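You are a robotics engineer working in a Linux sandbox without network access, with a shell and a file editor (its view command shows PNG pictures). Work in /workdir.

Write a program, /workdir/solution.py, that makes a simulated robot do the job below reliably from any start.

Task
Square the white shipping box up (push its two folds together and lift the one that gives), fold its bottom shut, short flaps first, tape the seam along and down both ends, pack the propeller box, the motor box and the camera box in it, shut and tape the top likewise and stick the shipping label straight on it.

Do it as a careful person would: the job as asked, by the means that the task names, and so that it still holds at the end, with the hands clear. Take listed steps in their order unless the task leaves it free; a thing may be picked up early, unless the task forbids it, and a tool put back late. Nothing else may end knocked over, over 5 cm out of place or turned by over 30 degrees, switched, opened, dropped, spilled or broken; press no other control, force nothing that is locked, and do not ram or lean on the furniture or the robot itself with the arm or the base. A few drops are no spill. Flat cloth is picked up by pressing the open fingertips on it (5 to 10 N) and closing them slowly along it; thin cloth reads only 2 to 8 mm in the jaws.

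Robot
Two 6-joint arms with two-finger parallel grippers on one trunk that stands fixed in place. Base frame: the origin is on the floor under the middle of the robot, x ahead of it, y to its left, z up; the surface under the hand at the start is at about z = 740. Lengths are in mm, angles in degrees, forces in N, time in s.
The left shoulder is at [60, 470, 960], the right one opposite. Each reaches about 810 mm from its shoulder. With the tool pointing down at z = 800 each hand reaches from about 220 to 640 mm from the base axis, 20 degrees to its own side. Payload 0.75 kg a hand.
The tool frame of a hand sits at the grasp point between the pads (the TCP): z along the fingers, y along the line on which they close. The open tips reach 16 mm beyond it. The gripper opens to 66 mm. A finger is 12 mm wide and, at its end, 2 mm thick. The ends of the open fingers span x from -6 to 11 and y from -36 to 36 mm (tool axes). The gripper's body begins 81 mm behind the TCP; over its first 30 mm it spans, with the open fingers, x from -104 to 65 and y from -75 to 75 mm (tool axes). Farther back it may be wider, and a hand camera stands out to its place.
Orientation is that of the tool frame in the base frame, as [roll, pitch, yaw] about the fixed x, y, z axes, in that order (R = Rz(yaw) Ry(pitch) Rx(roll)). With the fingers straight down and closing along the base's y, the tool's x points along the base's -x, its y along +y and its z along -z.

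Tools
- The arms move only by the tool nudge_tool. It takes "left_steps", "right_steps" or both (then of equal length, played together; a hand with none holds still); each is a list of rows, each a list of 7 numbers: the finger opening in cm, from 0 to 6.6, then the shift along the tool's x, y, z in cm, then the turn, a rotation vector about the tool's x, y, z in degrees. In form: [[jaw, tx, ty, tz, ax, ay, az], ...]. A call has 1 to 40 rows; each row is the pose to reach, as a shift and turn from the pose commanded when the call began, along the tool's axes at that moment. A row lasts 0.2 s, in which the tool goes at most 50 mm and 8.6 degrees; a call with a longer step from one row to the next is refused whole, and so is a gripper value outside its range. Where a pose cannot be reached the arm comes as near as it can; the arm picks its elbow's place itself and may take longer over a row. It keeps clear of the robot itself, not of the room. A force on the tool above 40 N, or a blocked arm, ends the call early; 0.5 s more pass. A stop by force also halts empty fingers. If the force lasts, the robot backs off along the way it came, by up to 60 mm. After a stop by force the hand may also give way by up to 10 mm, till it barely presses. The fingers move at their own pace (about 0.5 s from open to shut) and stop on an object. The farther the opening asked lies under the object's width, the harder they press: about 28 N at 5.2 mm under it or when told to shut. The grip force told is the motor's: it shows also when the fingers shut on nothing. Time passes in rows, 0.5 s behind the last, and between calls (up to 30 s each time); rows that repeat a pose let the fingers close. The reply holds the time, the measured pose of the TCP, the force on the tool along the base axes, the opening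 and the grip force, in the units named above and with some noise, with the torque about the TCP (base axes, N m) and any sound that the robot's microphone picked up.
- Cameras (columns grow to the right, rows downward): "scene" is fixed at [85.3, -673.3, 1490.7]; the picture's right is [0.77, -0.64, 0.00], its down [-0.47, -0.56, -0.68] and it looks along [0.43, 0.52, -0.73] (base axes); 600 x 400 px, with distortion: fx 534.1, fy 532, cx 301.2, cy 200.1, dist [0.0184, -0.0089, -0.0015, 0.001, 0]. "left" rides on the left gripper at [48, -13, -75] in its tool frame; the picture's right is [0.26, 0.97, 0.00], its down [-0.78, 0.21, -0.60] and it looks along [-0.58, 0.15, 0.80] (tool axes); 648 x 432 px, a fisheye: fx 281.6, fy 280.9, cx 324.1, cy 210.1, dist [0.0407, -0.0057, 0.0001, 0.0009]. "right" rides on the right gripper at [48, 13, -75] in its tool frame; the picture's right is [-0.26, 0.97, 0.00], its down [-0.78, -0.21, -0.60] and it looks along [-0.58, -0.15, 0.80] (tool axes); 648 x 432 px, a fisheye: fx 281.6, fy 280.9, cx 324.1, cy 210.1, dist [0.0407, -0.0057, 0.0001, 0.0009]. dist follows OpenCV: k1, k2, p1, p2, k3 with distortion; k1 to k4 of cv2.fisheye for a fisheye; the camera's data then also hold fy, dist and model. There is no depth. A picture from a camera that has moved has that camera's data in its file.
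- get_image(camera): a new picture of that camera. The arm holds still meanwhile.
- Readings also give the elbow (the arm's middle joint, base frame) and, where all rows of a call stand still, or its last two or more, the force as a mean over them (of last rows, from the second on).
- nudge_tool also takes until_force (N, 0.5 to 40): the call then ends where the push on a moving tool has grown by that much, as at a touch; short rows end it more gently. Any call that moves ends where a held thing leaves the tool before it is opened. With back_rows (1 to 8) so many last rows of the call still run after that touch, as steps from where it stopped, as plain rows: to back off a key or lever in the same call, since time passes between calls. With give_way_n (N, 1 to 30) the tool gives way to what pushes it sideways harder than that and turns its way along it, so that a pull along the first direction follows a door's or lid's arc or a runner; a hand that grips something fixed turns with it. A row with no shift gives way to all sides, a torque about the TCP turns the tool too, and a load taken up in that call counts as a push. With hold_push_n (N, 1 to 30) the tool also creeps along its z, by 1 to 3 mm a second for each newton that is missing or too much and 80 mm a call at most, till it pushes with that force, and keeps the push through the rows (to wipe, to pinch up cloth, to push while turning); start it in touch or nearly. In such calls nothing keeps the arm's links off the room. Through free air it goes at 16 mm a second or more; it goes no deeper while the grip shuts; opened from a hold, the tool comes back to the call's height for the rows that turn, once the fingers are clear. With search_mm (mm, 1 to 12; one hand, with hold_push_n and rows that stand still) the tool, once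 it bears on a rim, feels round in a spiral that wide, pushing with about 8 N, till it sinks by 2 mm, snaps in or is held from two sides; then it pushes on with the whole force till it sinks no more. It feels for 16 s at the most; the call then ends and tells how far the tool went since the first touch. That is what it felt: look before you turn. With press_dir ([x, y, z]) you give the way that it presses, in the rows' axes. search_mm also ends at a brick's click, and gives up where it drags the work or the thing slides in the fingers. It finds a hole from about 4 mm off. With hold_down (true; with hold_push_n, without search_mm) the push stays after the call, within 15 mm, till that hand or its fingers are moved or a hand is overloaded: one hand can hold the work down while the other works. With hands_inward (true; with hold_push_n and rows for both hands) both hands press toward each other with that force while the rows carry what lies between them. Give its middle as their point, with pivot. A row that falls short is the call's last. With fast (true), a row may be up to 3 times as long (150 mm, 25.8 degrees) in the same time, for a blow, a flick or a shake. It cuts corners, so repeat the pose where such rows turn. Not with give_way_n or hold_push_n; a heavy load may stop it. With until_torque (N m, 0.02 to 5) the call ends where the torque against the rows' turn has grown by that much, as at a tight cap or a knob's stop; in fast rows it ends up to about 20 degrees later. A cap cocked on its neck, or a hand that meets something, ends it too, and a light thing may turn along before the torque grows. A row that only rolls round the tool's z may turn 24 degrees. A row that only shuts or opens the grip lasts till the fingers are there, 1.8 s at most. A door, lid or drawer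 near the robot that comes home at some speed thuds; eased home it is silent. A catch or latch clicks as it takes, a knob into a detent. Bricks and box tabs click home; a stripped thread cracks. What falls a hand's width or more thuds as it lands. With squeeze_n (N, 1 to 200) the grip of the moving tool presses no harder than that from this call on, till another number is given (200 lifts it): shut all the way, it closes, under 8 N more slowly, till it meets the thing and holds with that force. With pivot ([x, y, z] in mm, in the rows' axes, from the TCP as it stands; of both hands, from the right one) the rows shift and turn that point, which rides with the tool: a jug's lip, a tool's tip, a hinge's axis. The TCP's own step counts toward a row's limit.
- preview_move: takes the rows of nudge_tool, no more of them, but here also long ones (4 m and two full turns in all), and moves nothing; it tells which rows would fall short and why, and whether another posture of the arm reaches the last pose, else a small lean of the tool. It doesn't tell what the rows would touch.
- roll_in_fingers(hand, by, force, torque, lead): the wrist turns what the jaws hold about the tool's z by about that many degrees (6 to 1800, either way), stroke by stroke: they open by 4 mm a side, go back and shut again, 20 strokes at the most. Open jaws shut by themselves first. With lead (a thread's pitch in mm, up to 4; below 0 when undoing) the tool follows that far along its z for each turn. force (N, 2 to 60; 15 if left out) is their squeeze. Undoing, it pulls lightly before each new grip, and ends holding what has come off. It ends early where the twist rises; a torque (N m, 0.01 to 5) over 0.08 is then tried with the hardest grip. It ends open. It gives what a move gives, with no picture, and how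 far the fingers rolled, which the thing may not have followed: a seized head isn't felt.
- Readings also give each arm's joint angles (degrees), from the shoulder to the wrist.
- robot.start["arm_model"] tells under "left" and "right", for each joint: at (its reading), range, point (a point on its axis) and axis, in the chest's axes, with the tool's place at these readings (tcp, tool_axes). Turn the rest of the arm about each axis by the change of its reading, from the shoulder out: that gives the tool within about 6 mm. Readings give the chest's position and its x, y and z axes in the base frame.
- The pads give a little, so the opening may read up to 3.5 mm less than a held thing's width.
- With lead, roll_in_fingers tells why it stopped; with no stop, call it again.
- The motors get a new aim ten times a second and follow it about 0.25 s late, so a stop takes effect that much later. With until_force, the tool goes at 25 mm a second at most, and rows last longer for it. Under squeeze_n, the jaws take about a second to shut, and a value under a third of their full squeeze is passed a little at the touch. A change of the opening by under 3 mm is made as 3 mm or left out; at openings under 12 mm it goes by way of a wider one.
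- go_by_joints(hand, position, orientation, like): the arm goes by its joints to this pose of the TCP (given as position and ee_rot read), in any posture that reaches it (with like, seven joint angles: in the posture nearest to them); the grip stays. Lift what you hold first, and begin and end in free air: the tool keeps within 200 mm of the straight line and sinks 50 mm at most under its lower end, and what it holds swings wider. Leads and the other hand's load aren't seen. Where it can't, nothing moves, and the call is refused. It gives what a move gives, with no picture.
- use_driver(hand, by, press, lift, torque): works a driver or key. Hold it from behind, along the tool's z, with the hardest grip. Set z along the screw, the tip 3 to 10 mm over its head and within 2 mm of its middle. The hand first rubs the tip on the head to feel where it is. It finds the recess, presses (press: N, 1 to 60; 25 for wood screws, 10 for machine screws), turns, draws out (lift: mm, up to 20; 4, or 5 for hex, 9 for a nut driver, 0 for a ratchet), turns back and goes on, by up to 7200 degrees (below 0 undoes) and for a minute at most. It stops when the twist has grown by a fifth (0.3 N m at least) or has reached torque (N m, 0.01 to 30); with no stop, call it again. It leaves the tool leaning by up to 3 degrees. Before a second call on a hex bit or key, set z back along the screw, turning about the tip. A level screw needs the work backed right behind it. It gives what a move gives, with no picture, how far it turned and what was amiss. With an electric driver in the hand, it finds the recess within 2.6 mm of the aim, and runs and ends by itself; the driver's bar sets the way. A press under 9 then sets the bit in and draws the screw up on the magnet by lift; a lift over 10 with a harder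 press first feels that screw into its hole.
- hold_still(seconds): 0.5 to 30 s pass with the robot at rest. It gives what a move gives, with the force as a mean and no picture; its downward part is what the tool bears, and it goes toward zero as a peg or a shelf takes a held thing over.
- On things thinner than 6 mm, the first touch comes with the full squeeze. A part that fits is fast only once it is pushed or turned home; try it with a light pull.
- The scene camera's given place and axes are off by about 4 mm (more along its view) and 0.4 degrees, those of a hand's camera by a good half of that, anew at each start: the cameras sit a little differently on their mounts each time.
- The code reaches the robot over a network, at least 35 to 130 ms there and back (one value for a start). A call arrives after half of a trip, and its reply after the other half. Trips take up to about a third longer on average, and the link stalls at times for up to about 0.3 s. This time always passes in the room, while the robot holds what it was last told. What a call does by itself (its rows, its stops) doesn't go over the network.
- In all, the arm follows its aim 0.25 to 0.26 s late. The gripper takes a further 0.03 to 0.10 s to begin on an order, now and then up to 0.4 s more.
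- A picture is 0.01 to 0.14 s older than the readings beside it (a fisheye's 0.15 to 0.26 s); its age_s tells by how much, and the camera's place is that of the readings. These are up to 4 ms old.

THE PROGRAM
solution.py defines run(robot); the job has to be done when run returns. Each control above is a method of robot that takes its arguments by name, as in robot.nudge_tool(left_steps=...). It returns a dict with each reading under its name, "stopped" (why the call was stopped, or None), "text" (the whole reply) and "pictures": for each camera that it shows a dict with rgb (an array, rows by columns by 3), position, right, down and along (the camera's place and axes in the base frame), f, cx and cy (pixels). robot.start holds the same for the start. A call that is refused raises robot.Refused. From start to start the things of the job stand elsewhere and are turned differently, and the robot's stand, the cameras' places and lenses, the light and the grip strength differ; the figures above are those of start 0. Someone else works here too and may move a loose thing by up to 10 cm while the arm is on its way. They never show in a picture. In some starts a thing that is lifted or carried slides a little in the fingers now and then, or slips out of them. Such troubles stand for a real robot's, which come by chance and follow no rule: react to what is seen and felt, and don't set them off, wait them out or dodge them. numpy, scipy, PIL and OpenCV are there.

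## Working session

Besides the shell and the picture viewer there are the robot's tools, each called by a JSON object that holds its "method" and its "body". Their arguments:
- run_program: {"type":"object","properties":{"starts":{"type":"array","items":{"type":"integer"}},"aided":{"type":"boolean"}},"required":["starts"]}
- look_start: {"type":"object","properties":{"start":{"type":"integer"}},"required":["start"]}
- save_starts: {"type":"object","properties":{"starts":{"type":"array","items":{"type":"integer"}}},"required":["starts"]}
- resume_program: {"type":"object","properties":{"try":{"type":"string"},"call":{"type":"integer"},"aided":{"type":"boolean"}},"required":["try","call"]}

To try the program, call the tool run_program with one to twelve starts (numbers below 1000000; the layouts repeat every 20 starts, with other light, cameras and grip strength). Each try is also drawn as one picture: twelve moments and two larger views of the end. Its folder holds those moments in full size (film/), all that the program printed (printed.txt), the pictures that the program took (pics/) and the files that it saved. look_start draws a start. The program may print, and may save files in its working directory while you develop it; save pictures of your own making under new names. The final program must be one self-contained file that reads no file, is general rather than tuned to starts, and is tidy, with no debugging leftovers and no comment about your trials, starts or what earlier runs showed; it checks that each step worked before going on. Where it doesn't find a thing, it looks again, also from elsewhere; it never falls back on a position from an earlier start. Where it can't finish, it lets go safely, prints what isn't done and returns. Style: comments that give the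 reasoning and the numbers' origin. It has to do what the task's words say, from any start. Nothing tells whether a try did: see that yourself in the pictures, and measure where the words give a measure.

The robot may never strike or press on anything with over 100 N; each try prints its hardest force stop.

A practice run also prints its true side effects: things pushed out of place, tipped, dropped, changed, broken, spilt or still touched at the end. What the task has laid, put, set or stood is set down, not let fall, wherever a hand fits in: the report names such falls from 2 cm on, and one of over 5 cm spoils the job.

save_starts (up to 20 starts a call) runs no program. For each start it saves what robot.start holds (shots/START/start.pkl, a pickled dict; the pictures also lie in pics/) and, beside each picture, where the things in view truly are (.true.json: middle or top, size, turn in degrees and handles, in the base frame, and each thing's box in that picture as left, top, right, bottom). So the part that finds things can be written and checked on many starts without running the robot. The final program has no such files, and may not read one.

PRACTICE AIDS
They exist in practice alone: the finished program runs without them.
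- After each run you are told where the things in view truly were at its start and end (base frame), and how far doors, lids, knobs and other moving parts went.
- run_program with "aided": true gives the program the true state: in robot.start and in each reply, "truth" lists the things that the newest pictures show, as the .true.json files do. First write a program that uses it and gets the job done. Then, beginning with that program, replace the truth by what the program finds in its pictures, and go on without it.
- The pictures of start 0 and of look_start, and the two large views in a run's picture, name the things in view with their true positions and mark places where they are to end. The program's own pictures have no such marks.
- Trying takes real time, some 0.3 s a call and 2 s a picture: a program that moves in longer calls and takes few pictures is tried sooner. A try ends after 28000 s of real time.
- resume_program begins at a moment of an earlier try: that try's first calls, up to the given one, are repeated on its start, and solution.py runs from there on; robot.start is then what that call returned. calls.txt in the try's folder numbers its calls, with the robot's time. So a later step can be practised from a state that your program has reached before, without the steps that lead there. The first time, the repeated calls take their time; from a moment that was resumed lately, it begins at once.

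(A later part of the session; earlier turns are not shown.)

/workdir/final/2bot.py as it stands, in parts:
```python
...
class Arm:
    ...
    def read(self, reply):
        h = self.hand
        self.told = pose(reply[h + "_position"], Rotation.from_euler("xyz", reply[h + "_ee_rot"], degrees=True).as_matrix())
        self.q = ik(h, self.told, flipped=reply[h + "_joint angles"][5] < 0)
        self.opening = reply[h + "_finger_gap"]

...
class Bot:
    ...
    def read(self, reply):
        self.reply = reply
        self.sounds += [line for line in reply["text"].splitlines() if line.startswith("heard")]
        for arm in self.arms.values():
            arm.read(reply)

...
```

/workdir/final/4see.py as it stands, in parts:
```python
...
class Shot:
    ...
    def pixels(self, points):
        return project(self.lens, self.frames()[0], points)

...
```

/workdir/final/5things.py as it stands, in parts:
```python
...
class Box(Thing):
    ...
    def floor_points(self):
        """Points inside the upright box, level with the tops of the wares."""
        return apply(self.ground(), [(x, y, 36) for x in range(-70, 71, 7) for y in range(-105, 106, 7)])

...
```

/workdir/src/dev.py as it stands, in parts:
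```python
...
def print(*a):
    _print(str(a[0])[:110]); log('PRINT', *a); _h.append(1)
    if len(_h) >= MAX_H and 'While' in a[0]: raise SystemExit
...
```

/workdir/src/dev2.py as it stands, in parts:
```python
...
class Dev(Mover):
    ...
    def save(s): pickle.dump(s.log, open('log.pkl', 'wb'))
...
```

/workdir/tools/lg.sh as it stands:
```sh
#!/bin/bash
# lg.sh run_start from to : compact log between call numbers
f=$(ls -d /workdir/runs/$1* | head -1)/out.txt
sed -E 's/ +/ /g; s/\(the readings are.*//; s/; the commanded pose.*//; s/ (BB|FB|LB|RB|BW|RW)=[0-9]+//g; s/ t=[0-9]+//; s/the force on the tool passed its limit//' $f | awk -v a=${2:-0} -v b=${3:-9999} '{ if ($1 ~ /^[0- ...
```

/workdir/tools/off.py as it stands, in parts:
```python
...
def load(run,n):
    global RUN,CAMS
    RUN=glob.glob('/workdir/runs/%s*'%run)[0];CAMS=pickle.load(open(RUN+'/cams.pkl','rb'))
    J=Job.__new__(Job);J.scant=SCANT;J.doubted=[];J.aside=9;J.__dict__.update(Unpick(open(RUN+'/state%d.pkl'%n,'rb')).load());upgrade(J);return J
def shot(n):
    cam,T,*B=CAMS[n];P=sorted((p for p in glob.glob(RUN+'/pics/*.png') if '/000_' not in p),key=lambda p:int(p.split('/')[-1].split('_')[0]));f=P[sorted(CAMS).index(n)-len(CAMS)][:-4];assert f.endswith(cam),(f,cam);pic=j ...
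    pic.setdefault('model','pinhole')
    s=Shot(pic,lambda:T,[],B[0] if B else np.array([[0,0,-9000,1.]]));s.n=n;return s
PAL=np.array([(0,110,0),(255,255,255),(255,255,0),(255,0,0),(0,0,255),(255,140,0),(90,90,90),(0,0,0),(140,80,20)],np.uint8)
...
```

{"method": "run_program", "body": {"starts": [140,141,142,143,144,145,146,147,148,149], "aided": true}}

```text
start 140: the program ran to its end; ended at 1324 s after 777 calls; force stops 0; side effects: none; picture: runs/175_start140/film.png
truly, at the start (base frame, mm): white shipping box middle [444.0, -165.0, 742.0], turned -98.0 degrees; propeller box middle [374.0, 52.0, 755.0], turned -94.0 degrees; white shipping box inside top [400.0, -158.0, 818.0], turned -98.0 degrees; motor box middle [264.0, 161.0, 760.0], turned 46.0 degrees; camera box middle [236.0, -9.0, 757.0], turned -100.0 degrees; shipping label middle [492.0, 113.0, 815.0], turned -78.0 degrees; label feeder middle [518.0, 119.0, 777.0], turned -78.0 degrees; white shipping box left bottom flap middle [366.0, -117.0, 748.0], turned to 0.0 degrees (shut 90.0, open 0.0); white shipping box front bottom flap middle [357.0, -152.0, 742.0], turned to 0.0 degrees (shut 90.0, open 0.0); white shipping box left wall middle [450.0, -130.0, 748.0], turned to 2.0 degrees (shut 90.0, open 0.0); white shipping box back bottom flap middle [334.0, -300.0, 751.0], turned to 0.0 degrees (shut 90.0, open 0.0); white shipping box back wall middle [422.0, -313.0, 751.0], turned to 178.0 degrees (shut 90.0, open 0.0); white shipping box right bottom flap middle [333.0, -335.0, 744.0], turned to -0.0 degrees (shut 90.0, open 0.0); white shipping box left top flap middle [534.0, -143.0, 748.0], turned to 0.0 degrees (shut 90.0, open 0.0); white shipping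 box right wall middle [417.0, -348.0, 744.0], turned to 2.0 degrees (shut 90.0, open 0.0); white shipping box front top flap middle [532.0, -178.0, 742.0], turned to 0.0 degrees (shut 90.0, open 0.0)
truly, at the end (base frame, mm): white shipping box middle [331.0, -166.0, 792.0], turned 137.0 degrees; shipping label middle [406.0, -85.0, 845.0], turned -132.0 degrees; green clip-in battery middle [330.0, 447.0, 754.0], turned -90.0 degrees; nose camera middle [232.0, 480.0, 750.0], turned -90.0 degrees; blue tape gun middle [429.0, -530.0, 769.0], turned 6.0 degrees; purple flight controller middle [230.0, 550.0, 745.0], turned -90.0 degrees; top plate middle [333.0, 540.0, 747.0], turned -90.0 degrees; red trainer propeller middle [481.0, 500.0, 750.0], turned 0.0 degrees; white shipping box front top flap middle [358.0, -138.0, 843.0], turned to 90.2 degrees (shut 90.0, open 0.0); white shipping box left top flap middle [434.0, -159.0, 839.0], turned to 89.9 degrees (shut 90.0, open 0.0); speed controller deck middle [275.0, 660.0, 752.0], turned -90.0 degrees
truly, parts that move: white shipping box left bottom flap turns from 90 (shut) to 0 (open) degrees: 0 at the start, -0.8 to 154.4 on the way, 89.7 at the end; white shipping box front bottom flap turns from 90 (shut) to 0 (open) degrees: 0 at the start, -1.5 to 90.5 on the way, 90 at the end; white shipping box left wall turns from 90 (shut) to 0 (open) degrees: 2 at the start, 2 to 130.3 on the way, 87.4 at the end; white shipping box back bottom flap turns from 90 (shut) to 0 (open) degrees: 0 at the start, -1.5 to 90.5 on the way, 90 at the end; white shipping box back wall turns from 90 (shut) to 0 (open) degrees: 178 at the start, 49.7 to 178 on the way, 92.6 at the end; white shipping box right bottom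 flap turns from 90 (shut) to 0 (open) degrees: -0 at the start, -0.2 to 157.1 on the way, 89.7 at the end; white shipping box left top flap turns from 90 (shut) to 0 (open) degrees: 0 at the start, 0 to 154.3 on the way, 89.9 at the end; white shipping box right wall turns from 90 (shut) to 0 (open) degrees: 2 at the start, 2 to 130.3 on the way, 87.4 at the end
The box is packed, taped and labelled.

start 141: the program ran to its end; ended at 1715 s after 963 calls; force stops 0; side effects: none; picture: runs/175_start141/film.png
truly, at the start (base frame, mm): white shipping box middle [346.0, -149.0, 742.0], turned -60.0 degrees; propeller box middle [339.0, 127.0, 755.0], turned -83.0 degrees; white shipping box inside top [308.0, -171.0, 818.0], turned -60.0 degrees; motor box middle [257.0, 23.0, 760.0], turned 11.0 degrees; camera box middle [233.0, 169.0, 757.0], turned -110.0 degrees; shipping label middle [504.0, 105.0, 815.0], turned -96.0 degrees; white shipping box left wall middle [329.0, -119.0, 748.0], turned to 2.0 degrees (shut 90.0, open 0.0); white shipping box left bottom flap middle [255.0, -161.0, 748.0], turned to 0.0 degrees (shut 90.0, open 0.0); white shipping box front bottom flap middle [269.0, -193.0, 742.0], turned to 0.0 degrees (shut 90.0, open 0.0); white shipping box left top flap middle [403.0, -77.0, 748.0], turned to 0.0 degrees (shut 90.0, open 0.0); white shipping box front top flap middle [424.0, -106.0, 742.0], turned to 0.0 degrees (shut 90.0, open 0.0); white shipping box back wall middle [420.0, -280.0, 751.0], turned to 178.0 degrees (shut 90.0, open 0.0); white shipping box back bottom flap middle [343.0, -324.0, 751.0], turned to 0.0 degrees (shut 90.0, open 0.0); white shipping box back top flap middle [498.0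, -236.0, 751.0], turned to 0.0 degrees (shut 90.0, open 0.0); white shipping box right bottom flap middle [364.0, -352.0, 744.0], turned to -0.0 degrees (shut 90.0, open 0.0); label feeder middle [530.0, 102.0, 777.0], turned -96.0 degrees
truly, at the end (base frame, mm): white shipping box middle [331.0, -150.0, 793.0], turned 127.0 degrees; shipping label middle [416.0, -79.0, 845.0], turned -143.0 degrees; green clip-in battery middle [330.0, 447.0, 754.0], turned -90.0 degrees; blue tape gun middle [389.0, -486.0, 769.0], turned 14.0 degrees; nose camera middle [231.0, 480.0, 750.0], turned -90.0 degrees; purple flight controller middle [230.0, 550.0, 745.0], turned -90.0 degrees; top plate middle [333.0, 540.0, 747.0], turned -90.0 degrees; red trainer propeller middle [481.0, 500.0, 750.0], turned 0.0 degrees; white shipping box left top flap middle [434.0, -162.0, 839.0], turned to 89.8 degrees (shut 90.0, open 0.0); speed controller deck middle [275.0, 660.0, 752.0], turned -90.0 degrees; white shipping box front top flap middle [362.0, -127.0, 843.0], turned to 90.1 degrees (shut 90.0, open 0.0); white shipping box left wall middle [458.0, -191.0, 792.0], turned to 87.9 degrees (shut 90.0, open 0.0)
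truly, parts that move: white shipping box left wall turns from 90 (shut) to 0 (open) degrees: 2 at the start, 2 to 131.7 on the way, 87.9 at the end; white shipping box left bottom flap turns from 90 (shut) to 0 (open) degrees: 0 at the start, -1.2 to 154.9 on the way, 89.7 at the end; white shipping box front bottom flap turns from 90 (shut) to 0 (open) degrees: 0 at the start, -1.5 to 90.3 on the way, 89.9 at the end; white shipping box left top flap turns from 90 (shut) to 0 (open) degrees: 0 at the start, -0.9 to 153.1 on the way, 89.8 at the end; white shipping box front top flap turns from 90 (shut) to 0 (open) degrees: 0 at the start, -67.3 to 90.3 on the way, 90.1 at the end; white shipping box back wall turns from 90 (shut) to 0 (open) degrees: 178 at the start, 48.3 to 178 on the way, 92.1 at the end; white shipping box back bottom flap turns from 90 (shut) to 0 (open) degrees: 0 at the start, -1.9 to 90.3 on the way, 90 at the end; white shipping box back top flap turns from 90 (shut) to 0 (open) degrees: 0 at the start, -64 to 90.3 on the way, 90.1 at the end
While trying to open the flat box: the propeller box seems to have been moved.
While trying to tape the bottom: the box gives way to the tape gun.
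The box is packed, taped and labelled.

start 142: the program ran to its end; ended at 1463 s after 805 calls; force stops 0; side effects: none; picture: runs/175_start142/film.png
truly, at the start (base frame, mm): white shipping box middle [327.0, -126.0, 742.0], turned -94.0 degrees; propeller box middle [381.0, 81.0, 755.0], turned -83.0 degrees; white shipping box inside top [283.0, -123.0, 818.0], turned -94.0 degrees; motor box middle [258.0, 96.0, 760.0], turned -87.0 degrees; camera box middle [317.0, 213.0, 757.0], turned -154.0 degrees; shipping label middle [489.0, 138.0, 815.0], turned -85.0 degrees; white shipping box front top flap middle [416.0, -133.0, 742.0], turned to 0.0 degrees (shut 90.0, open 0.0); white shipping box left top flap middle [415.0, -97.0, 748.0], turned to 0.0 degrees (shut 90.0, open 0.0); white shipping box left wall middle [330.0, -91.0, 748.0], turned to 2.0 degrees (shut 90.0, open 0.0); white shipping box back top flap middle [406.0, -282.0, 751.0], turned to 0.0 degrees (shut 90.0, open 0.0); white shipping box back wall middle [317.0, -276.0, 751.0], turned to 178.0 degrees (shut 90.0, open 0.0); leaflet middle [611.0, -175.0, 873.0], turned -95.0 degrees; white shipping box left bottom flap middle [245.0, -85.0, 748.0], turned to 0.0 degrees (shut 90.0, open 0.0); white shipping box front bottom flap middle [239.0, -120.0, 742.0], turned to 0.0 degrees (shut 90.0, open 0.0); white shipping box back bottom flap middle [228.0, -270.0, 751.0], turned to 0.0 degrees (shut 90.0, open 0.0); label feeder middle [515.0, 140.0, 777.0], turned -85.0 degrees
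truly, at the end (base frame, mm): white shipping box middle [285.0, -182.0, 792.0], turned 129.0 degrees; shipping label middle [375.0, -109.0, 845.0], turned -137.0 degrees; blue tape gun middle [359.0, -554.0, 769.0], turned 17.0 degrees; green clip-in battery middle [330.0, 497.0, 754.0], turned -90.0 degrees; nose camera middle [232.0, 530.0, 750.0], turned -90.0 degrees; white shipping box left top flap middle [388.0, -190.0, 839.0], turned to 89.9 degrees (shut 90.0, open 0.0); white shipping box front top flap middle [314.0, -158.0, 843.0], turned to 90.1 degrees (shut 90.0, open 0.0); top plate middle [333.0, 590.0, 747.0], turned -90.0 degrees; white shipping box left wall middle [414.0, -218.0, 792.0], turned to 88.1 degrees (shut 90.0, open 0.0); red trainer propeller middle [481.0, 550.0, 750.0], turned 0.0 degrees; white shipping box back top flap middle [371.0, -106.0, 843.0], turned to 90.2 degrees (shut 90.0, open 0.0)
truly, parts that move: white shipping box front top flap turns from 90 (shut) to 0 (open) degrees: 0 at the start, -67.3 to 90.3 on the way, 90.1 at the end; white shipping box left top flap turns from 90 (shut) to 0 (open) degrees: 0 at the start, -0.2 to 153.1 on the way, 89.9 at the end; white shipping box left wall turns from 90 (shut) to 0 (open) degrees: 2 at the start, 2 to 131 on the way, 88.1 at the end; white shipping box back top flap turns from 90 (shut) to 0 (open) degrees: 0 at the start, -64.2 to 90.3 on the way, 90.2 at the end; white shipping box back wall turns from 90 (shut) to 0 (open) degrees: 178 at the start, 49 to 178 on the way, 91.9 at the end; white shipping box left bottom flap turns from 90 (shut) to 0 (open) degrees: 0 at the start, -1.4 to 153.9 on the way, 89.7 at the end; white shipping box front bottom flap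 turns from 90 (shut) to 0 (open) degrees: 0 at the start, -1 to 90.5 on the way, 90 at the end; white shipping box back bottom flap turns from 90 (shut) to 0 (open) degrees: 0 at the start, -1.2 to 90.4 on the way, 90 at the end
While trying to stand the box bottom up: the motor box seems to have been moved.
The box is packed, taped and labelled.

start 143: the program ran to its end; ended at 1387 s after 802 calls; force stops 0; side effects: none; picture: runs/175_start143/film.png
truly, at the start (base frame, mm): white shipping box middle [305.0, -140.0, 742.0], turned -87.0 degrees; propeller box middle [365.0, 80.0, 755.0], turned -74.0 degrees; white shipping box inside top [261.0, -143.0, 818.0], turned -87.0 degrees; motor box middle [236.0, 113.0, 760.0], turned 98.0 degrees; camera box middle [264.0, 274.0, 757.0], turned 118.0 degrees; shipping label middle [487.0, 36.0, 815.0], turned -115.0 degrees; white shipping box left wall middle [303.0, -105.0, 748.0], turned to 2.0 degrees (shut 90.0, open 0.0); white shipping box left top flap middle [388.0, -100.0, 748.0], turned to 0.0 degrees (shut 90.0, open 0.0); white shipping box front top flap middle [394.0, -135.0, 742.0], turned to 0.0 degrees (shut 90.0, open 0.0); white shipping box left bottom flap middle [218.0, -111.0, 748.0], turned to 0.0 degrees (shut 90.0, open 0.0); white shipping box front bottom flap middle [216.0, -146.0, 742.0], turned to 0.0 degrees (shut 90.0, open 0.0); white shipping box back wall middle [314.0, -290.0, 751.0], turned to 178.0 degrees (shut 90.0, open 0.0); label feeder middle [511.0, 25.0, 777.0], turned -115.0 degrees; white shipping box back top flap middle [403.0, -285.0, 751.0], turned to 0.0 degrees (shut 90.0, open 0.0); white shipping box back bottom flap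 middle [225.0, -295.0, 751.0], turned to 0.0 degrees (shut 90.0, open 0.0); leaflet middle [723.0, -142.0, 873.0], turned -87.0 degrees
truly, at the end (base frame, mm): white shipping box middle [339.0, -168.0, 792.0], turned 138.0 degrees; shipping label middle [410.0, -84.0, 845.0], turned -132.0 degrees; green clip-in battery middle [330.0, 497.0, 754.0], turned -90.0 degrees; nose camera middle [232.0, 530.0, 750.0], turned -90.0 degrees; blue tape gun middle [433.0, -497.0, 769.0], turned 2.0 degrees; purple flight controller middle [230.0, 600.0, 745.0], turned -90.0 degrees; top plate middle [333.0, 590.0, 747.0], turned -90.0 degrees; red trainer propeller middle [481.0, 550.0, 750.0], turned 0.0 degrees; white shipping box front top flap middle [364.0, -139.0, 843.0], turned to 90.2 degrees (shut 90.0, open 0.0); white shipping box left top flap middle [441.0, -159.0, 839.0], turned to 90.2 degrees (shut 90.0, open 0.0)
truly, parts that move: white shipping box left wall turns from 90 (shut) to 0 (open) degrees: 2 at the start, 2 to 131.6 on the way, 87.4 at the end; white shipping box left top flap turns from 90 (shut) to 0 (open) degrees: 0 at the start, -0.3 to 152.9 on the way, 90.2 at the end; white shipping box front top flap turns from 90 (shut) to 0 (open) degrees: 0 at the start, -66.7 to 90.4 on the way, 90.2 at the end; white shipping box left bottom flap turns from 90 (shut) to 0 (open) degrees: 0 at the start, -0.2 to 156.3 on the way, 89.7 at the end; white shipping box front bottom flap turns from 90 (shut) to 0 (open) degrees: 0 at the start, -1.5 to 90.4 on the way, 90 at the end; white shipping box back wall turns from 90 (shut) to 0 (open) degrees: 178 at the start, 48.4 to 178 on the way, 92.6 at the end; white shipping box back top flap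 turns from 90 (shut) to 0 (open) degrees: 0 at the start, -64.5 to 90.3 on the way, 90.2 at the end; white shipping box back bottom flap turns from 90 (shut) to 0 (open) degrees: 0 at the start, -2.2 to 90.4 on the way, 90 at the end
The box is packed, taped and labelled.

start 144: the program ran to its end; ended at 1416 s after 798 calls; force stops 0; side effects: none; picture: runs/175_start144/film.png
truly, at the start (base frame, mm): white shipping box middle [436.0, -221.0, 742.0], turned -79.0 degrees; propeller box middle [444.0, -9.0, 755.0], turned -91.0 degrees; white shipping box inside top [392.0, -229.0, 818.0], turned -79.0 degrees; motor box middle [323.0, -36.0, 760.0], turned -28.0 degrees; camera box middle [382.0, 144.0, 757.0], turned -2.0 degrees; shipping label middle [527.0, 34.0, 815.0], turned -80.0 degrees; white shipping box back bottom flap middle [376.0, -384.0, 751.0], turned to 0.0 degrees (shut 90.0, open 0.0); white shipping box back wall middle [464.0, -368.0, 751.0], turned to 178.0 degrees (shut 90.0, open 0.0); white shipping box right bottom flap middle [387.0, -418.0, 744.0], turned to -0.0 degrees (shut 90.0, open 0.0); white shipping box right wall middle [470.0, -403.0, 744.0], turned to 2.0 degrees (shut 90.0, open 0.0); white shipping box front bottom flap middle [349.0, -237.0, 742.0], turned to 0.0 degrees (shut 90.0, open 0.0); white shipping box left bottom flap middle [346.0, -202.0, 748.0], turned to 0.0 degrees (shut 90.0, open 0.0); white shipping box back top flap middle [551.0, -352.0, 751.0], turned to 0.0 degrees (shut 90.0, open 0.0); white shipping box left wall middle [430.0, -186.0, 748.0], turned to 2.0 degrees (shut 90.0, open 0.0); white shipping box right top flap middle [554.0, -387.0, 744.0],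 turned to -0.0 degrees (shut 90.0, open 0.0); white shipping box front top flap middle [523.0, -204.0, 742.0], turned to 0.0 degrees (shut 90.0, open 0.0)
truly, at the end (base frame, mm): white shipping box middle [331.0, -212.0, 793.0], turned 136.0 degrees; shipping label middle [409.0, -130.0, 845.0], turned -131.0 degrees; nose camera middle [331.0, 480.0, 750.0], turned -90.0 degrees; purple flight controller middle [330.0, 550.0, 745.0], turned -90.0 degrees; green clip-in battery middle [430.0, 447.0, 754.0], turned -90.0 degrees; white shipping box front top flap middle [358.0, -185.0, 843.0], turned to 90.2 degrees (shut 90.0, open 0.0); white shipping box left top flap middle [434.0, -207.0, 838.0], turned to 91.3 degrees (shut 90.0, open 0.0); top plate middle [433.0, 540.0, 747.0], turned -90.0 degrees; white shipping box left wall middle [463.0, -233.0, 792.0], turned to 87.5 degrees (shut 90.0, open 0.0); white shipping box back top flap middle [407.0, -125.0, 843.0], turned to 90.2 degrees (shut 90.0, open 0.0); speed controller deck middle [375.0, 660.0, 752.0], turned -90.0 degrees; blue tape gun middle [561.0, -547.0, 769.0], turned -3.0 degrees
truly, parts that move: white shipping box back bottom flap turns from 90 (shut) to 0 (open) degrees: 0 at the start, -1.5 to 90.4 on the way, 90 at the end; white shipping box back wall turns from 90 (shut) to 0 (open) degrees: 178 at the start, 48.4 to 178 on the way, 92.5 at the end; white shipping box right bottom flap turns from 90 (shut) to 0 (open) degrees: -0 at the start, -0.8 to 156.8 on the way, 89.7 at the end; white shipping box right wall turns from 90 (shut) to 0 (open) degrees: 2 at the start, 2 to 131.6 on the way, 87.5 at the end; white shipping box front bottom flap turns from 90 (shut) to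 0 (open) degrees: 0 at the start, -1.5 to 90.4 on the way, 90 at the end; white shipping box left bottom flap turns from 90 (shut) to 0 (open) degrees: 0 at the start, -0.7 to 156.4 on the way, 89.7 at the end; white shipping box back top flap turns from 90 (shut) to 0 (open) degrees: 0 at the start, -62.4 to 90.4 on the way, 90.2 at the end; white shipping box left wall turns from 90 (shut) to 0 (open) degrees: 2 at the start, 2 to 131.6 on the way, 87.5 at the end
The box is packed, taped and labelled.

start 145: the program ran to its end; ended at 1247 s after 720 calls; force stops 0; side effects: none; picture: runs/175_start145/film.png
truly, at the start (base frame, mm): white shipping box middle [354.0, -49.0, 742.0], turned -104.0 degrees; propeller box middle [298.0, 381.0, 755.0], turned 26.0 degrees; white shipping box inside top [311.0, -38.0, 818.0], turned -104.0 degrees; motor box middle [392.0, 268.0, 760.0], turned -111.0 degrees; camera box middle [293.0, 171.0, 757.0], turned -177.0 degrees; shipping label middle [509.0, 236.0, 815.0], turned -55.0 degrees; white shipping box left wall middle [363.0, -15.0, 748.0], turned to 2.0 degrees (shut 90.0, open 0.0); white shipping box left bottom flap middle [280.0, 6.0, 748.0], turned to 0.0 degrees (shut 90.0, open 0.0); white shipping box left top flap middle [445.0, -36.0, 748.0], turned to 0.0 degrees (shut 90.0, open 0.0); white shipping box front bottom flap middle [268.0, -27.0, 742.0], turned to 0.0 degrees (shut 90.0, open 0.0); white shipping box front top flap middle [440.0, -71.0, 742.0], turned to 0.0 degrees (shut 90.0, open 0.0); white shipping box back wall middle [317.0, -194.0, 751.0], turned to 178.0 degrees (shut 90.0, open 0.0); white shipping box back bottom flap middle [231.0, -172.0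, 751.0], turned to 0.0 degrees (shut 90.0, open 0.0); white shipping box back top flap middle [403.0, -216.0, 751.0], turned to 0.0 degrees (shut 90.0, open 0.0); label feeder middle [530.0, 250.0, 777.0], turned -55.0 degrees; leaflet middle [640.0, -97.0, 873.0], turned -77.0 degrees
truly, at the end (base frame, mm): white shipping box middle [330.0, -166.0, 793.0], turned 138.0 degrees; shipping label middle [404.0, -94.0, 845.0], turned -132.0 degrees; blue tape gun middle [386.0, -422.0, 769.0], turned -8.0 degrees; green clip-in battery middle [330.0, 597.0, 754.0], turned -90.0 degrees; nose camera middle [231.0, 630.0, 750.0], turned -90.0 degrees; white shipping box front top flap middle [356.0, -138.0, 843.0], turned to 90.2 degrees (shut 90.0, open 0.0); white shipping box left top flap middle [435.0, -159.0, 839.0], turned to 89.9 degrees (shut 90.0, open 0.0); label feeder middle [530.0, 250.0, 777.0], turned -55.0 degrees
truly, parts that move: white shipping box left wall turns from 90 (shut) to 0 (open) degrees: 2 at the start, 2 to 130.2 on the way, 88.9 at the end; white shipping box left bottom flap turns from 90 (shut) to 0 (open) degrees: 0 at the start, -0.1 to 152.5 on the way, 89.7 at the end; white shipping box left top flap turns from 90 (shut) to 0 (open) degrees: 0 at the start, -0.7 to 151.6 on the way, 89.9 at the end; white shipping box front bottom flap turns from 90 (shut) to 0 (open) degrees: 0 at the start, -1.5 to 90.4 on the way, 90 at the end; white shipping box front top flap turns from 90 (shut) to 0 (open) degrees: 0 at the start, -68.1 to 90.3 on the way, 90.2 at the end; white shipping box back wall turns from 90 (shut) to 0 (open) degrees: 178 at the start, 49.8 to 178 on the way, 91.1 at the end; white shipping box back bottom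 flap turns from 90 (shut) to 0 (open) degrees: 0 at the start, -2 to 90.3 on the way, 90 at the end; white shipping box back top flap turns from 90 (shut) to 0 (open) degrees: 0 at the start, -61.6 to 90.3 on the way, 90.2 at the end
While trying to pack the camera box: the camera box is not to be seen in the box.
The box is packed, taped and labelled.

start 146: the program ran to its end; ended at 1353 s after 815 calls; force stops 0; side effects: none; picture: runs/175_start146/film.png
truly, at the start (base frame, mm): white shipping box middle [333.0, -180.0, 742.0], turned -90.0 degrees; propeller box middle [343.0, 55.0, 755.0], turned -88.0 degrees; white shipping box inside top [288.0, -180.0, 818.0], turned -90.0 degrees; motor box middle [505.0, -34.0, 760.0], turned -49.0 degrees; camera box middle [242.0, 68.0, 757.0], turned -156.0 degrees; shipping label middle [465.0, 85.0, 815.0], turned -90.0 degrees; white shipping box back top flap middle [422.0, -330.0, 751.0], turned to 0.0 degrees (shut 90.0, open 0.0); white shipping box back wall middle [333.0, -330.0, 751.0], turned to 178.0 degrees (shut 90.0, open 0.0); white shipping box front top flap middle [422.0, -180.0, 742.0], turned to 0.0 degrees (shut 90.0, open 0.0); white shipping box back bottom flap middle [244.0, -330.0, 751.0], turned to 0.0 degrees (shut 90.0, open 0.0); white shipping box left top flap middle [418.0, -145.0, 748.0], turned to 0.0 degrees (shut 90.0, open 0.0); blue tape gun middle [369.0, -566.0, 769.0], turned 10.0 degrees; label feeder middle [491.0, 85.0, 777.0], turned -90.0 degrees; white shipping box left wall middle [333.0, -145.0, 748.0], turned to 2.0 degrees (shut 90.0, open 0.0); white shipping box left bottom flap middle [248.0, -145.0, 748.0], turned to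 0.0 degrees (shut 90.0, open 0.0); leaflet middle [724.0, -245.0, 873.0], turned -90.0 degrees
truly, at the end (base frame, mm): white shipping box middle [336.0, -161.0, 792.0], turned 137.0 degrees; shipping label middle [412.0, -80.0, 845.0], turned -130.0 degrees; green clip-in battery middle [330.0, 447.0, 754.0], turned -90.0 degrees; nose camera middle [231.0, 480.0, 750.0], turned -90.0 degrees; blue tape gun middle [370.0, -562.0, 769.0], turned 11.0 degrees; purple flight controller middle [230.0, 550.0, 745.0], turned -90.0 degrees; top plate middle [333.0, 540.0, 747.0], turned -90.0 degrees; red trainer propeller middle [481.0, 500.0, 750.0], turned 0.0 degrees; white shipping box front top flap middle [362.0, -133.0, 843.0], turned to 90.2 degrees (shut 90.0, open 0.0); speed controller deck middle [275.0, 660.0, 752.0], turned -90.0 degrees; white shipping box left top flap middle [438.0, -154.0, 839.0], turned to 90.6 degrees (shut 90.0, open 0.0)
truly, parts that move: white shipping box back top flap turns from 90 (shut) to 0 (open) degrees: 0 at the start, -69 to 90.4 on the way, 90.2 at the end; white shipping box back wall turns from 90 (shut) to 0 (open) degrees: 178 at the start, 48.9 to 178 on the way, 92.6 at the end; white shipping box front top flap turns from 90 (shut) to 0 (open) degrees: 0 at the start, -67.7 to 90.3 on the way, 90.2 at the end; white shipping box back bottom flap turns from 90 (shut) to 0 (open) degrees: 0 at the start, -1.5 to 90.4 on the way, 90 at the end; white shipping box left top flap turns from 90 (shut) to 0 (open) degrees: 0 at the start, 0 to 154.4 on the way, 90.6 at the end; white shipping box left wall turns from 90 (shut) to 0 (open) degrees: 2 at the start, 2 to 131.1 on the way, 87.4 at the end; white shipping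 box left bottom flap turns from 90 (shut) to 0 (open) degrees: 0 at the start, -0.7 to 156.1 on the way, 89.7 at the end; white shipping box front bottom flap turns from 90 (shut) to 0 (open) degrees: 0 at the start, -1.5 to 90.4 on the way, 90.1 at the end
While trying to stand the box bottom up: the camera box seems to have been moved.
The box is packed, taped and labelled.

start 147: the program ran to its end; ended at 1422 s after 777 calls; force stops 0; side effects: none; picture: runs/175_start147/film.png
truly, at the start (base frame, mm): white shipping box middle [454.0, -161.0, 742.0], turned -95.0 degrees; propeller box middle [427.0, 211.0, 755.0], turned 77.0 degrees; white shipping box inside top [410.0, -158.0, 818.0], turned -95.0 degrees; motor box middle [344.0, 76.0, 760.0], turned 71.0 degrees; camera box middle [475.0, 31.0, 757.0], turned 91.0 degrees; shipping label middle [573.0, 65.0, 815.0], turned -77.0 degrees; white shipping box front bottom flap middle [366.0, -154.0, 742.0], turned to 0.0 degrees (shut 90.0, open 0.0); white shipping box left bottom flap middle [372.0, -120.0, 748.0], turned to 0.0 degrees (shut 90.0, open 0.0); white shipping box back bottom flap middle [354.0, -304.0, 751.0], turned to 0.0 degrees (shut 90.0, open 0.0); white shipping box left wall middle [457.0, -126.0, 748.0], turned to 2.0 degrees (shut 90.0, open 0.0); white shipping box back wall middle [442.0, -311.0, 751.0], turned to 178.0 degrees (shut 90.0, open 0.0); white shipping box left top flap middle [542.0, -133.0, 748.0], turned to 0.0 degrees (shut 90.0, open 0.0); white shipping box front top flap middle [543.0, -169.0, 742.0], turned to 0.0 degrees (shut 90.0, open 0.0); white shipping box back top flap middle [531.0, -318.0, 751.0], turned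 to 0.0 degrees (shut 90.0, open 0.0); label feeder middle [599.0, 70.0, 777.0], turned -77.0 degrees
truly, at the end (base frame, mm): white shipping box middle [335.0, -165.0, 793.0], turned 138.0 degrees; shipping label middle [408.0, -82.0, 845.0], turned -131.0 degrees; nose camera middle [332.0, 480.0, 750.0], turned -90.0 degrees; green clip-in battery middle [430.0, 447.0, 754.0], turned -90.0 degrees; purple flight controller middle [330.0, 550.0, 745.0], turned -90.0 degrees; top plate middle [433.0, 540.0, 747.0], turned -90.0 degrees; white shipping box front top flap middle [361.0, -137.0, 843.0], turned to 90.2 degrees (shut 90.0, open 0.0); white shipping box left top flap middle [438.0, -156.0, 838.0], turned to 91.9 degrees (shut 90.0, open 0.0); speed controller deck middle [375.0, 660.0, 752.0], turned -90.0 degrees
truly, parts that move: white shipping box front bottom flap turns from 90 (shut) to 0 (open) degrees: 0 at the start, 0 to 90.4 on the way, 90 at the end; white shipping box left bottom flap turns from 90 (shut) to 0 (open) degrees: 0 at the start, -0.5 to 153.2 on the way, 89.7 at the end; white shipping box back bottom flap turns from 90 (shut) to 0 (open) degrees: 0 at the start, -1.1 to 90.4 on the way, 90 at the end; white shipping box left wall turns from 90 (shut) to 0 (open) degrees: 2 at the start, 2 to 131.1 on the way, 87.4 at the end; white shipping box back wall turns from 90 (shut) to 0 (open) degrees: 178 at the start, 48.9 to 178 on the way, 92.6 at the end; white shipping box left top flap turns from 90 (shut) to 0 (open) degrees: 0 at the start, -0.4 to 154.3 on the way, 91.9 at the end; white shipping box front top flap turns from 90 (shut) to 0 (open) degrees: 0 at the start, -67.7 to 90.4 on the way, 90.2 at the end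; white shipping box back top flap turns from 90 (shut) to 0 (open) degrees: 0 at the start, -64.1 to 90.4 on the way, 90.2 at the end
The box is packed, taped and labelled.

start 148: the program ran to its end; ended at 1262 s after 731 calls; force stops 0; side effects: none; picture: runs/175_start148/film.png
truly, at the start (base frame, mm): white shipping box middle [495.0, -126.0, 742.0], turned -122.0 degrees; propeller box middle [348.0, 80.0, 755.0], turned 86.0 degrees; white shipping box inside top [457.0, -102.0, 818.0], turned -122.0 degrees; motor box middle [265.0, -60.0, 760.0], turned -88.0 degrees; camera box middle [428.0, 229.0, 757.0], turned 127.0 degrees; shipping label middle [558.0, 184.0, 815.0], turned -55.0 degrees; white shipping box back bottom flap middle [340.0, -205.0, 751.0], turned to 0.0 degrees (shut 90.0, open 0.0); white shipping box front bottom flap middle [420.0, -79.0, 742.0], turned to 0.0 degrees (shut 90.0, open 0.0); white shipping box left bottom flap middle [442.0, -51.0, 748.0], turned to 0.0 degrees (shut 90.0, open 0.0); white shipping box back wall middle [415.0, -253.0, 751.0], turned to 178.0 degrees (shut 90.0, open 0.0); white shipping box left wall middle [514.0, -97.0, 748.0], turned to 2.0 degrees (shut 90.0, open 0.0); white shipping box back top flap middle [490.0, -300.0, 751.0], turned to 0.0 degrees (shut 90.0, open 0.0); white shipping box front top flap middle [570.0, -174.0, 742.0], turned to 0.0 degrees (shut 90.0, open 0.0); white shipping box left top flap middle [585.0, -142.0, 748.0], turned to 0.0 degrees (shut 90.0, open 0.0); label feeder middle [580.0, 199.0, 777.0], turned -55.0 degrees
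truly, at the end (base frame, mm): white shipping box middle [340.0, -162.0, 792.0], turned 139.0 degrees; shipping label middle [410.0, -83.0, 845.0], turned -132.0 degrees; blue tape gun middle [419.0, -509.0, 769.0], turned 22.0 degrees; nose camera middle [282.0, 580.0, 750.0], turned -90.0 degrees; green clip-in battery middle [380.0, 547.0, 754.0], turned -90.0 degrees; purple flight controller middle [280.0, 650.0, 745.0], turned -90.0 degrees; white shipping box front top flap middle [365.0, -134.0, 843.0], turned to 90.2 degrees (shut 90.0, open 0.0); white shipping box left top flap middle [443.0, -153.0, 839.0], turned to 90.6 degrees (shut 90.0, open 0.0); top plate middle [383.0, 640.0, 747.0], turned -90.0 degrees
truly, parts that move: white shipping box back bottom flap turns from 90 (shut) to 0 (open) degrees: 0 at the start, -1.5 to 90.4 on the way, 90 at the end; white shipping box front bottom flap turns from 90 (shut) to 0 (open) degrees: 0 at the start, -1.5 to 90.4 on the way, 90 at the end; white shipping box left bottom flap turns from 90 (shut) to 0 (open) degrees: 0 at the start, -1.3 to 153.8 on the way, 89.7 at the end; white shipping box back wall turns from 90 (shut) to 0 (open) degrees: 178 at the start, 49.6 to 178 on the way, 92.5 at the end; white shipping box left wall turns from 90 (shut) to 0 (open) degrees: 2 at the start, 2 to 130.4 on the way, 87.5 at the end; white shipping box back top flap turns from 90 (shut) to 0 (open) degrees: 0 at the start, -63.1 to 90.4 on the way, 90.2 at the end; white shipping box front top flap turns from 90 (shut) to 0 (open) degrees: 0 at the start, -66.2 to 90.4 on the way, 90.2 at the end; white shipping box left top flap turns from 90 (shut) to 0 (open) degrees: 0 at the start, -0.1 to 153.6 on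 the way, 90.6 at the end
The box is packed, taped and labelled.

start 149: the program ran to its end; ended at 1382 s after 824 calls; force stops 0; side effects: none; picture: runs/175_start149/film.png
truly, at the start (base frame, mm): white shipping box middle [366.0, -142.0, 742.0], turned -84.0 degrees; propeller box middle [367.0, 82.0, 755.0], turned 20.0 degrees; white shipping box inside top [321.0, -147.0, 818.0], turned -84.0 degrees; motor box middle [561.0, 10.0, 760.0], turned -155.0 degrees; camera box middle [345.0, 231.0, 757.0], turned 178.0 degrees; shipping label middle [559.0, 162.0, 815.0], turned -102.0 degrees; white shipping box back wall middle [382.0, -291.0, 751.0], turned to 178.0 degrees (shut 90.0, open 0.0); white shipping box left wall middle [362.0, -107.0, 748.0], turned to 2.0 degrees (shut 90.0, open 0.0); white shipping box back bottom flap middle [293.0, -301.0, 751.0], turned to 0.0 degrees (shut 90.0, open 0.0); white shipping box front bottom flap middle [277.0, -152.0, 742.0], turned to 0.0 degrees (shut 90.0, open 0.0); white shipping box left bottom flap middle [278.0, -116.0, 748.0], turned to 0.0 degrees (shut 90.0, open 0.0); white shipping box back top flap middle [470.0, -282.0, 751.0], turned to 0.0 degrees (shut 90.0, open 0.0); white shipping box front top flap middle [454.0, -133.0, 742.0], turned to 0.0 degrees (shut 90.0, open 0.0); white shipping box left top flap middle [446.0, -98.0, 748.0], turned to 0.0 degrees (shut 90.0, open 0.0); label feeder middle [584.0, 156.0, 777.0], turned -102.0 degrees; blue tape gun middle [430.0, -511.0, 769.0], turned 12.0 degrees
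truly, at the end (base frame, mm): white shipping box middle [330.0, -163.0, 793.0], turned 138.0 degrees; shipping label middle [402.0, -83.0, 845.0], turned -132.0 degrees; nose camera middle [282.0, 530.0, 750.0], turned -90.0 degrees; green clip-in battery middle [380.0, 497.0, 754.0], turned -90.0 degrees; blue tape gun middle [430.0, -509.0, 769.0], turned 12.0 degrees; purple flight controller middle [280.0, 600.0, 745.0], turned -90.0 degrees; top plate middle [383.0, 590.0, 747.0], turned -90.0 degrees; white shipping box front top flap middle [355.0, -135.0, 843.0], turned to 90.2 degrees (shut 90.0, open 0.0); white shipping box left top flap middle [432.0, -155.0, 838.0], turned to 91.2 degrees (shut 90.0, open 0.0); red trainer propeller middle [531.0, 550.0, 750.0], turned 0.0 degrees
truly, parts that move: white shipping box back wall turns from 90 (shut) to 0 (open) degrees: 178 at the start, 49.2 to 178 on the way, 92.5 at the end; white shipping box left wall turns from 90 (shut) to 0 (open) degrees: 2 at the start, 2 to 130.8 on the way, 87.5 at the end; white shipping box back bottom flap turns from 90 (shut) to 0 (open) degrees: 0 at the start, -1.6 to 90.4 on the way, 90 at the end; white shipping box front bottom flap turns from 90 (shut) to 0 (open) degrees: 0 at the start, -1.5 to 90.3 on the way, 89.9 at the end; white shipping box left bottom flap turns from 90 (shut) to 0 (open) degrees: 0 at the start, -0.6 to 151.8 on the way, 89.7 at the end; white shipping box back top flap turns from 90 (shut) to 0 (open) degrees: 0 at the start, -65.1 to 90.3 on the way, 90.2 at the end; white shipping box front top flap turns from 90 (shut) to 0 (open) degrees: 0 at the start, -67.3 to 90.4 on the way, 90.2 at the end; white shipping box left top flap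 turns from 90 (shut) to 0 (open) degrees: 0 at the start, -0.8 to 154.2 on the way, 91.2 at the end
While trying to pack the motor box: the motor box seems to have been moved.
The box is packed, taped and labelled.
```

```bash
cd /workdir; W=170 tools/lg.sh 175_start141 | awk '/square the box/{f=1} /bend the long/{f=0} f' ; echo; W=170 tools/lg.sh 175_start145 | awk '/pack the propeller/{f=1} /tape the top/{f=0} f'; grep -l "gives way" runs/1[3-7]*/out.txt
```

```text
STEP 228 square the box cpu=24
 228 carry shippi room 21 ((0, 0),) [ 325.1 -100.5 10.6 90. ]
 248 look on flaps [324.7 -98.1 10.4 89.4] fl [-2. 0. 1. 3.] met 0.63 | off [-4.9 1.8 -0.5] yaw -79.0 tilt 90 LW=89
STEP 248 fold the bottom's short flaps cpu=25
 248 carry shippi room 24 ((0, 20),) [387. -45. 57. 89.4]
 268 look on flaps [392.4 -39.1 60.2 86.1] fl [-0. 3. -0. -0.] met 0.70 | off [-4.1 2. -0.5] yaw -30.0 tilt 90 LW=86
 268 crease shippi room 9 ((12, 22),)
 285 look on flaps [391.1 -39.7 56.6 87.6] fl [86. 86. -1. 1.] met 0.74 | off [-4.8 1. -0.5] yaw -33.0 tilt 90 LW=87
STEP 285 fold the bottom's long flaps cpu=59
 285 fold shippi room 39 ((35, 35),)
 303 look on flaps [393. -40.7 56.4 87.7] fl [86. 86. 44. 44.] met 0.71 | off [-4.9 0.1 -0.5] yaw -33.0 tilt 90 LW=87
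STEP 303 tape the bottom cpu=61
 303 pick tape g room 27 ()
 318 tape shippi room 21 (66, 0)
 heard 338:rip 340:rip, rip, rip 341:rip 343:rip 344:rip 348:rip, rip, rip, rip 349:rip 356:rip
PRINT While trying to tape the bottom: the box gives way to the tape gun.
 360 put tape g room 28 ()
 heard 359:snap
 377 look on flaps [414.9 -72.4 57.1 87.4] fl [90. 90. 90. 89.] met 0.76 | off [-4.6 3. -0.5] yaw -33.0 tilt 90 LW=87
 tape +##########+... ###............ ##################################### facing 0.67 -0.48
 share (5, 2, 8) 14 0.21
STEP 387 tape the bottom cpu=65
 387 shove shippi room 24 (90, 55, -30, 1) [387.9 -45.4 57.1 87.4]
 415 look on flaps [383.7 -48.7 59.6 87.6] fl [90. 90. 91. 89.] met 0.79 | off [-4.8 2.8 -0.5] yaw -30.0 tilt 90 LW=87
 415 pick tape g room 28 ()
 431 tape shippi room 24 (66, 0)
 heard 451:rip 453:rip, rip, rip 456:rip 457:rip 461:rip, rip, rip, rip 462:rip 468:rip 470:rip 474:snap
 475 put tape g room 30 ()
 495 look on flaps [387. -51.5 59.8 87.7] fl [90. 90. 90. 89.] met 0.79 | off [-4.3 1.8 -0.5] yaw -30.0 tilt 90 LW=87
 tape ###########.... ###########+... ##################################### facing 0.67 -0.48
STEP 505 turn the box over cpu=70
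 505 flip shippi room 21 (50, -30)
 share (5, 2, 8) 54 0.00
 542 look on bottom [385.1 -48.5 58.3 92.8] fl [0. 1. 3. 3.] met 0.67 | off [-5. 2.3 0.2] yaw 149.0 tilt 90 LW=87

STEP 397 pack the propeller box cpu=56
 397 pick propel room 26 ()
 411 stow shippi room 23 ()
 share 2 651 0.16
 432 look on bottom [359.6 -18.8 48. 92.7] fl [ 1. 3. -30. -31.] met 0.74 | off [1.9 3.9 0.2] yaw 137.0 tilt 90 BT=-30 FT=-33 LW=87
STEP 432 pack the motor box cpu=57
 432 pick motor room 2 ()
 pick room 2
 2 left q5 [389. 272. 777.] [-33. 19. 130. 27. 9. -44.]
 30 left things [389. 272. 817.] 35 [397. 276. 800.]
 443 stow shippi room 21 ()
 share 3 651 0.24
 463 look on bottom [360.2 -18.9 48. 92.8] fl [ 1. 3. -30. -31.] met 0.76 | off [2.6 3.7 0.2] yaw 137.0 tilt 90 BT=-30 FT=-33 LW=87
STEP 463 pack the camera box cpu=58
 463 pick camera room 51 ()
 473 stow shippi room 42 ()
 share 4 651 0.02
PRINT While trying to pack the camera box: the camera box is not to be seen in the box.
 495 look on bottom [360. -18.9 47.9 92.6] fl [ 1. 3. -30. -31.] met 0.76 | off [2.2 3.9 0.2] yaw 137.0 tilt 90 BT=-30 FT=-33 LW=87
 share 4 651 0.06
STEP 495 fold the top's short flaps cpu=60
 495 carry shippi room 22 ((0, 0),) [387. -99. 48. 92.6]
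 514 look on bottom [386.5 -97.6 48. 92.5] fl [ 0. 3. -30. -31.] met 0.78 | off [2.6 5.2 0.2] yaw 137.0 tilt 90 BT=-30 FT=-33 LW=87
 514 crease shippi room 20 ((2, 12),)
 532 look on bottom [387.3 -99.1 48. 92.4] fl [ 86. 86. -30. -30.] met 0.82 | off [2.3 3.8 0.2] yaw 137.0 tilt 90 BT=-30 FT=-32 LT=86 LW=87 RT=83
STEP 532 fold the top's long flaps cpu=64
 532 fold shippi room 15 ((35, 35),)
 551 look on bottom [ 383.1 -101.6 47.9 91.1] fl [86. 86. 43. 45.] met 0.76 | off [2.8 4.5 0.2] yaw 137.0 tilt 90 BT=42 FT=46 LT=88 LW=89 RT=87
runs/145_start44/out.txt
runs/147_start44/out.txt
runs/151_start44/out.txt
runs/152_start44/out.txt
runs/154_start44/out.txt
runs/155_start44/out.txt
runs/169_start121/out.txt
runs/175_start141/out.txt
```

```bash
cd /workdir; cat src/watch_tape.py; grep -h -A3 "stow shippi" runs/1[6-7]*/out.txt | grep "share" | awk '{print $2,$4}' | sort | awk '{a[$1]=a[$1]" "$2} END{for(k in a) print k":"a[k]}' | cut -c1-700; sed -n '/^def share/,/^def /p' final/4see.py; sed -n '/^def ware_grasp/,/^def label_grasp/p' final/6acts.py; sed -n '/^def classify/,/^class/p' final/4see.py | head -40
```

```text
_do, _move = Dev.do, Dev.move
def do_(s, action, thing, *a, **k):
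    s.watching = action.__name__ == 'tape'; s.told = 0
    try: _do(s, action, thing, *a, **k)
    finally: s.watching = False
def move_(s, **k):
    r = _move(s, **k)
    if getattr(s, 'watching', False) and 'right' in k:
        a = s.arms['right']; B = inv(s.box.rim()); at = lambda T: apply(B @ T @ s.gun.in_hand, s.gun.tip)
        extra = ''
        if not s.__dict__.get('told'): s.told = 1; s.shoot('scene'); t = s.robot.truth['white shipping box']; log('    box true in rim frame', apply(B, t['centre']), t['yaw'])
        if at(a.goal)[1] < PIC_Y:
            shot = s.shoot('right'); g = copy.copy(s.gun); g.slip = Unknown([6, 1.5, 6, 6, 8, 6], s.__dict__.get('last_slip', np.zeros(6))); fit([shot], [g], reaches=WIDE); s.last_slip = g.slip.value.copy()
            D = GUN_GRASP @ nudged(g.slip.value) @ g.in_hand
            extra = 'true %s slid %s rot %s' % (apply(B @ g.frame(), g.tip), (apply(D, GUN_GRASP[:3, 3]) - GUN_GRASP[:3, 3])[::2], logr(D[:3, :3])[1:])
        log('    w', s.n(), 'goal', at(a.goal).round()[1:], 'at', at(a.pose), 'gap %.1f %.0fN'%(s.reply['right_finger_gap'],s.reply['right_grip_force']), s.robot.heard, extra); s.robot.heard = []
    return r
PIC_Y = -100
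Dev.do, Dev.move = do_, move_
2: 0.10 0.15 0.16 0.17 0.18 0.18 0.19 0.19 0.19 0.20 0.20 0.21 0.21 0.21 0.21 0.21 0.21 0.21 0.22 0.22 0.22 0.22 0.22 0.22 0.22 0.22 0.22 0.23 0.23 0.23 0.23 0.23 0.23 0.23 0.23 0.23 0.23 0.24 0.24 0.24 0.24 0.24 0.25 0.25 0.25 0.25 0.25 0.25 0.26 0.27
3: 0.20 0.20 0.20 0.21 0.21 0.21 0.22 0.22 0.22 0.22 0.22 0.23 0.23 0.23 0.23 0.23 0.23 0.23 0.23 0.23 0.23 0.23 0.24 0.24 0.24 0.24 0.24 0.24 0.24 0.25 0.25 0.25 0.25 0.25 0.25 0.25 0.25 0.25 0.25 0.25 0.26 0.26 0.26 0.26 0.26 0.26 0.26 0.27 0.27 0.27 0.27
4: 0.02 0.05 0.05 0.06 0.07 0.07 0.07 0.07 0.08 0.08 0.08 0.08 0.08 0.08 0.09 0.09 0.09 0.09 0.09 0.10 0.10 0.10 0.10 0.10 0.10 0.10 0.10 0.10 0.10 0.10 0.10 0.11 0.11 0.11 0.11 0.11 0.11 0.11 0.11 0.12 0.12 0.12 0.12 0.13 0.13 0.14 0.15 0.15 0.15 0.16
def share(shots, points, colour, outward=None, unseen=0):
    """The share of the points that have this colour (or one of these) in some shot, among those that any shot shows.

    Points on a face with the normal `outward` count only in the shots that face it.
    """
    facing = [shot for shot in shots if outward is None or unit(shot.frames()[0][:3, 3] - points.mean(axis=0)) @ outward > 0.3]
    kinds = np.array([shot.kind_at(shot.pixels(points)[None])[0] for shot in facing] + [np.full(len(points), UNSEEN)])
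    seen = (kinds != UNSEEN).any(axis=0).sum()
    return np.isin(kinds, colour).any(axis=0).sum() / seen if seen else unseen
def ware_grasp(ware, turn, slant=22, off=None, skew=0):
    """From above, across the ware's width; as given, it is the grasp for packing."""
    point = [ware.slot[4] if off is None else off, 0, ware.size[2] / 2 - 3]
    return pose(R=rz(turn)) @ pose(point, rz(skew) @ axes_zx(lean(0, slant), -X))


def stow(bot, box, ware):
    """Sets the ware in the left hand down in its slot."""
    x, y, turn, roll, _ = ware.slot

    def above(height):
        # High up the left arm does not reach the far end, so the ware goes there as it sinks.
        place = [x, np.interp(height, [120, 180], [y, 24]), 2 * CARD + ware.size[2] / 2 - ware.sunk + height]
        return box.ground() @ pose(place, rx(-roll) @ rz(turn - 90 * round(heading(grasp[:, 2]) / 90))) @ grasp

    grasp = bot.hold("left", ware, ware_grasp(ware, 0))
    bot.arrive(box, left=above(180))
    grasp = bot.hold("left", ware, grasp)
    bot.move(left=[above(180), above(120), above(100)], step=12)
    bot.settle("left")
    bot.move(left=above(3 + ware.width / 2 * sin(roll)), step=8)
    bot.release("left")
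    bot.grip(left=ware.width + 10)
    bot.move(left=[above(120), above(180)], step=15)


def label_grasp(skew, bend):
```

```bash
cd /workdir; rm -f v/m.png; cat > /tmp/a.py <<'E'
exec(open('/workdir/tools/off.py').read())
J=load('175_start145',463)
ns=[n for n in sorted(CAMS) if 486<=n<=496];print([(n,CAMS[n][0]) for n in ns])
rows=[]
for n in ns:
    s=shot(n);px=s.pixels(J.box.floor_points());k=PAL[s.kind].copy()
    for p in px:
        if np.isfinite(p).all(): cv2.circle(k,(int(p[0]),int(p[1])),0,(255,0,255),-1)
    rows.append(np.hstack([cv2.resize(i,(648,432)) for i in (s.rgb,k)]))
Image.fromarray(np.vstack(rows[:3])).save('/workdir/v/m.png')
E
python3 /tmp/a.py
```

```text
[(489, 'left'), (493, 'scene'), (494, 'left'), (495, 'right')]
```

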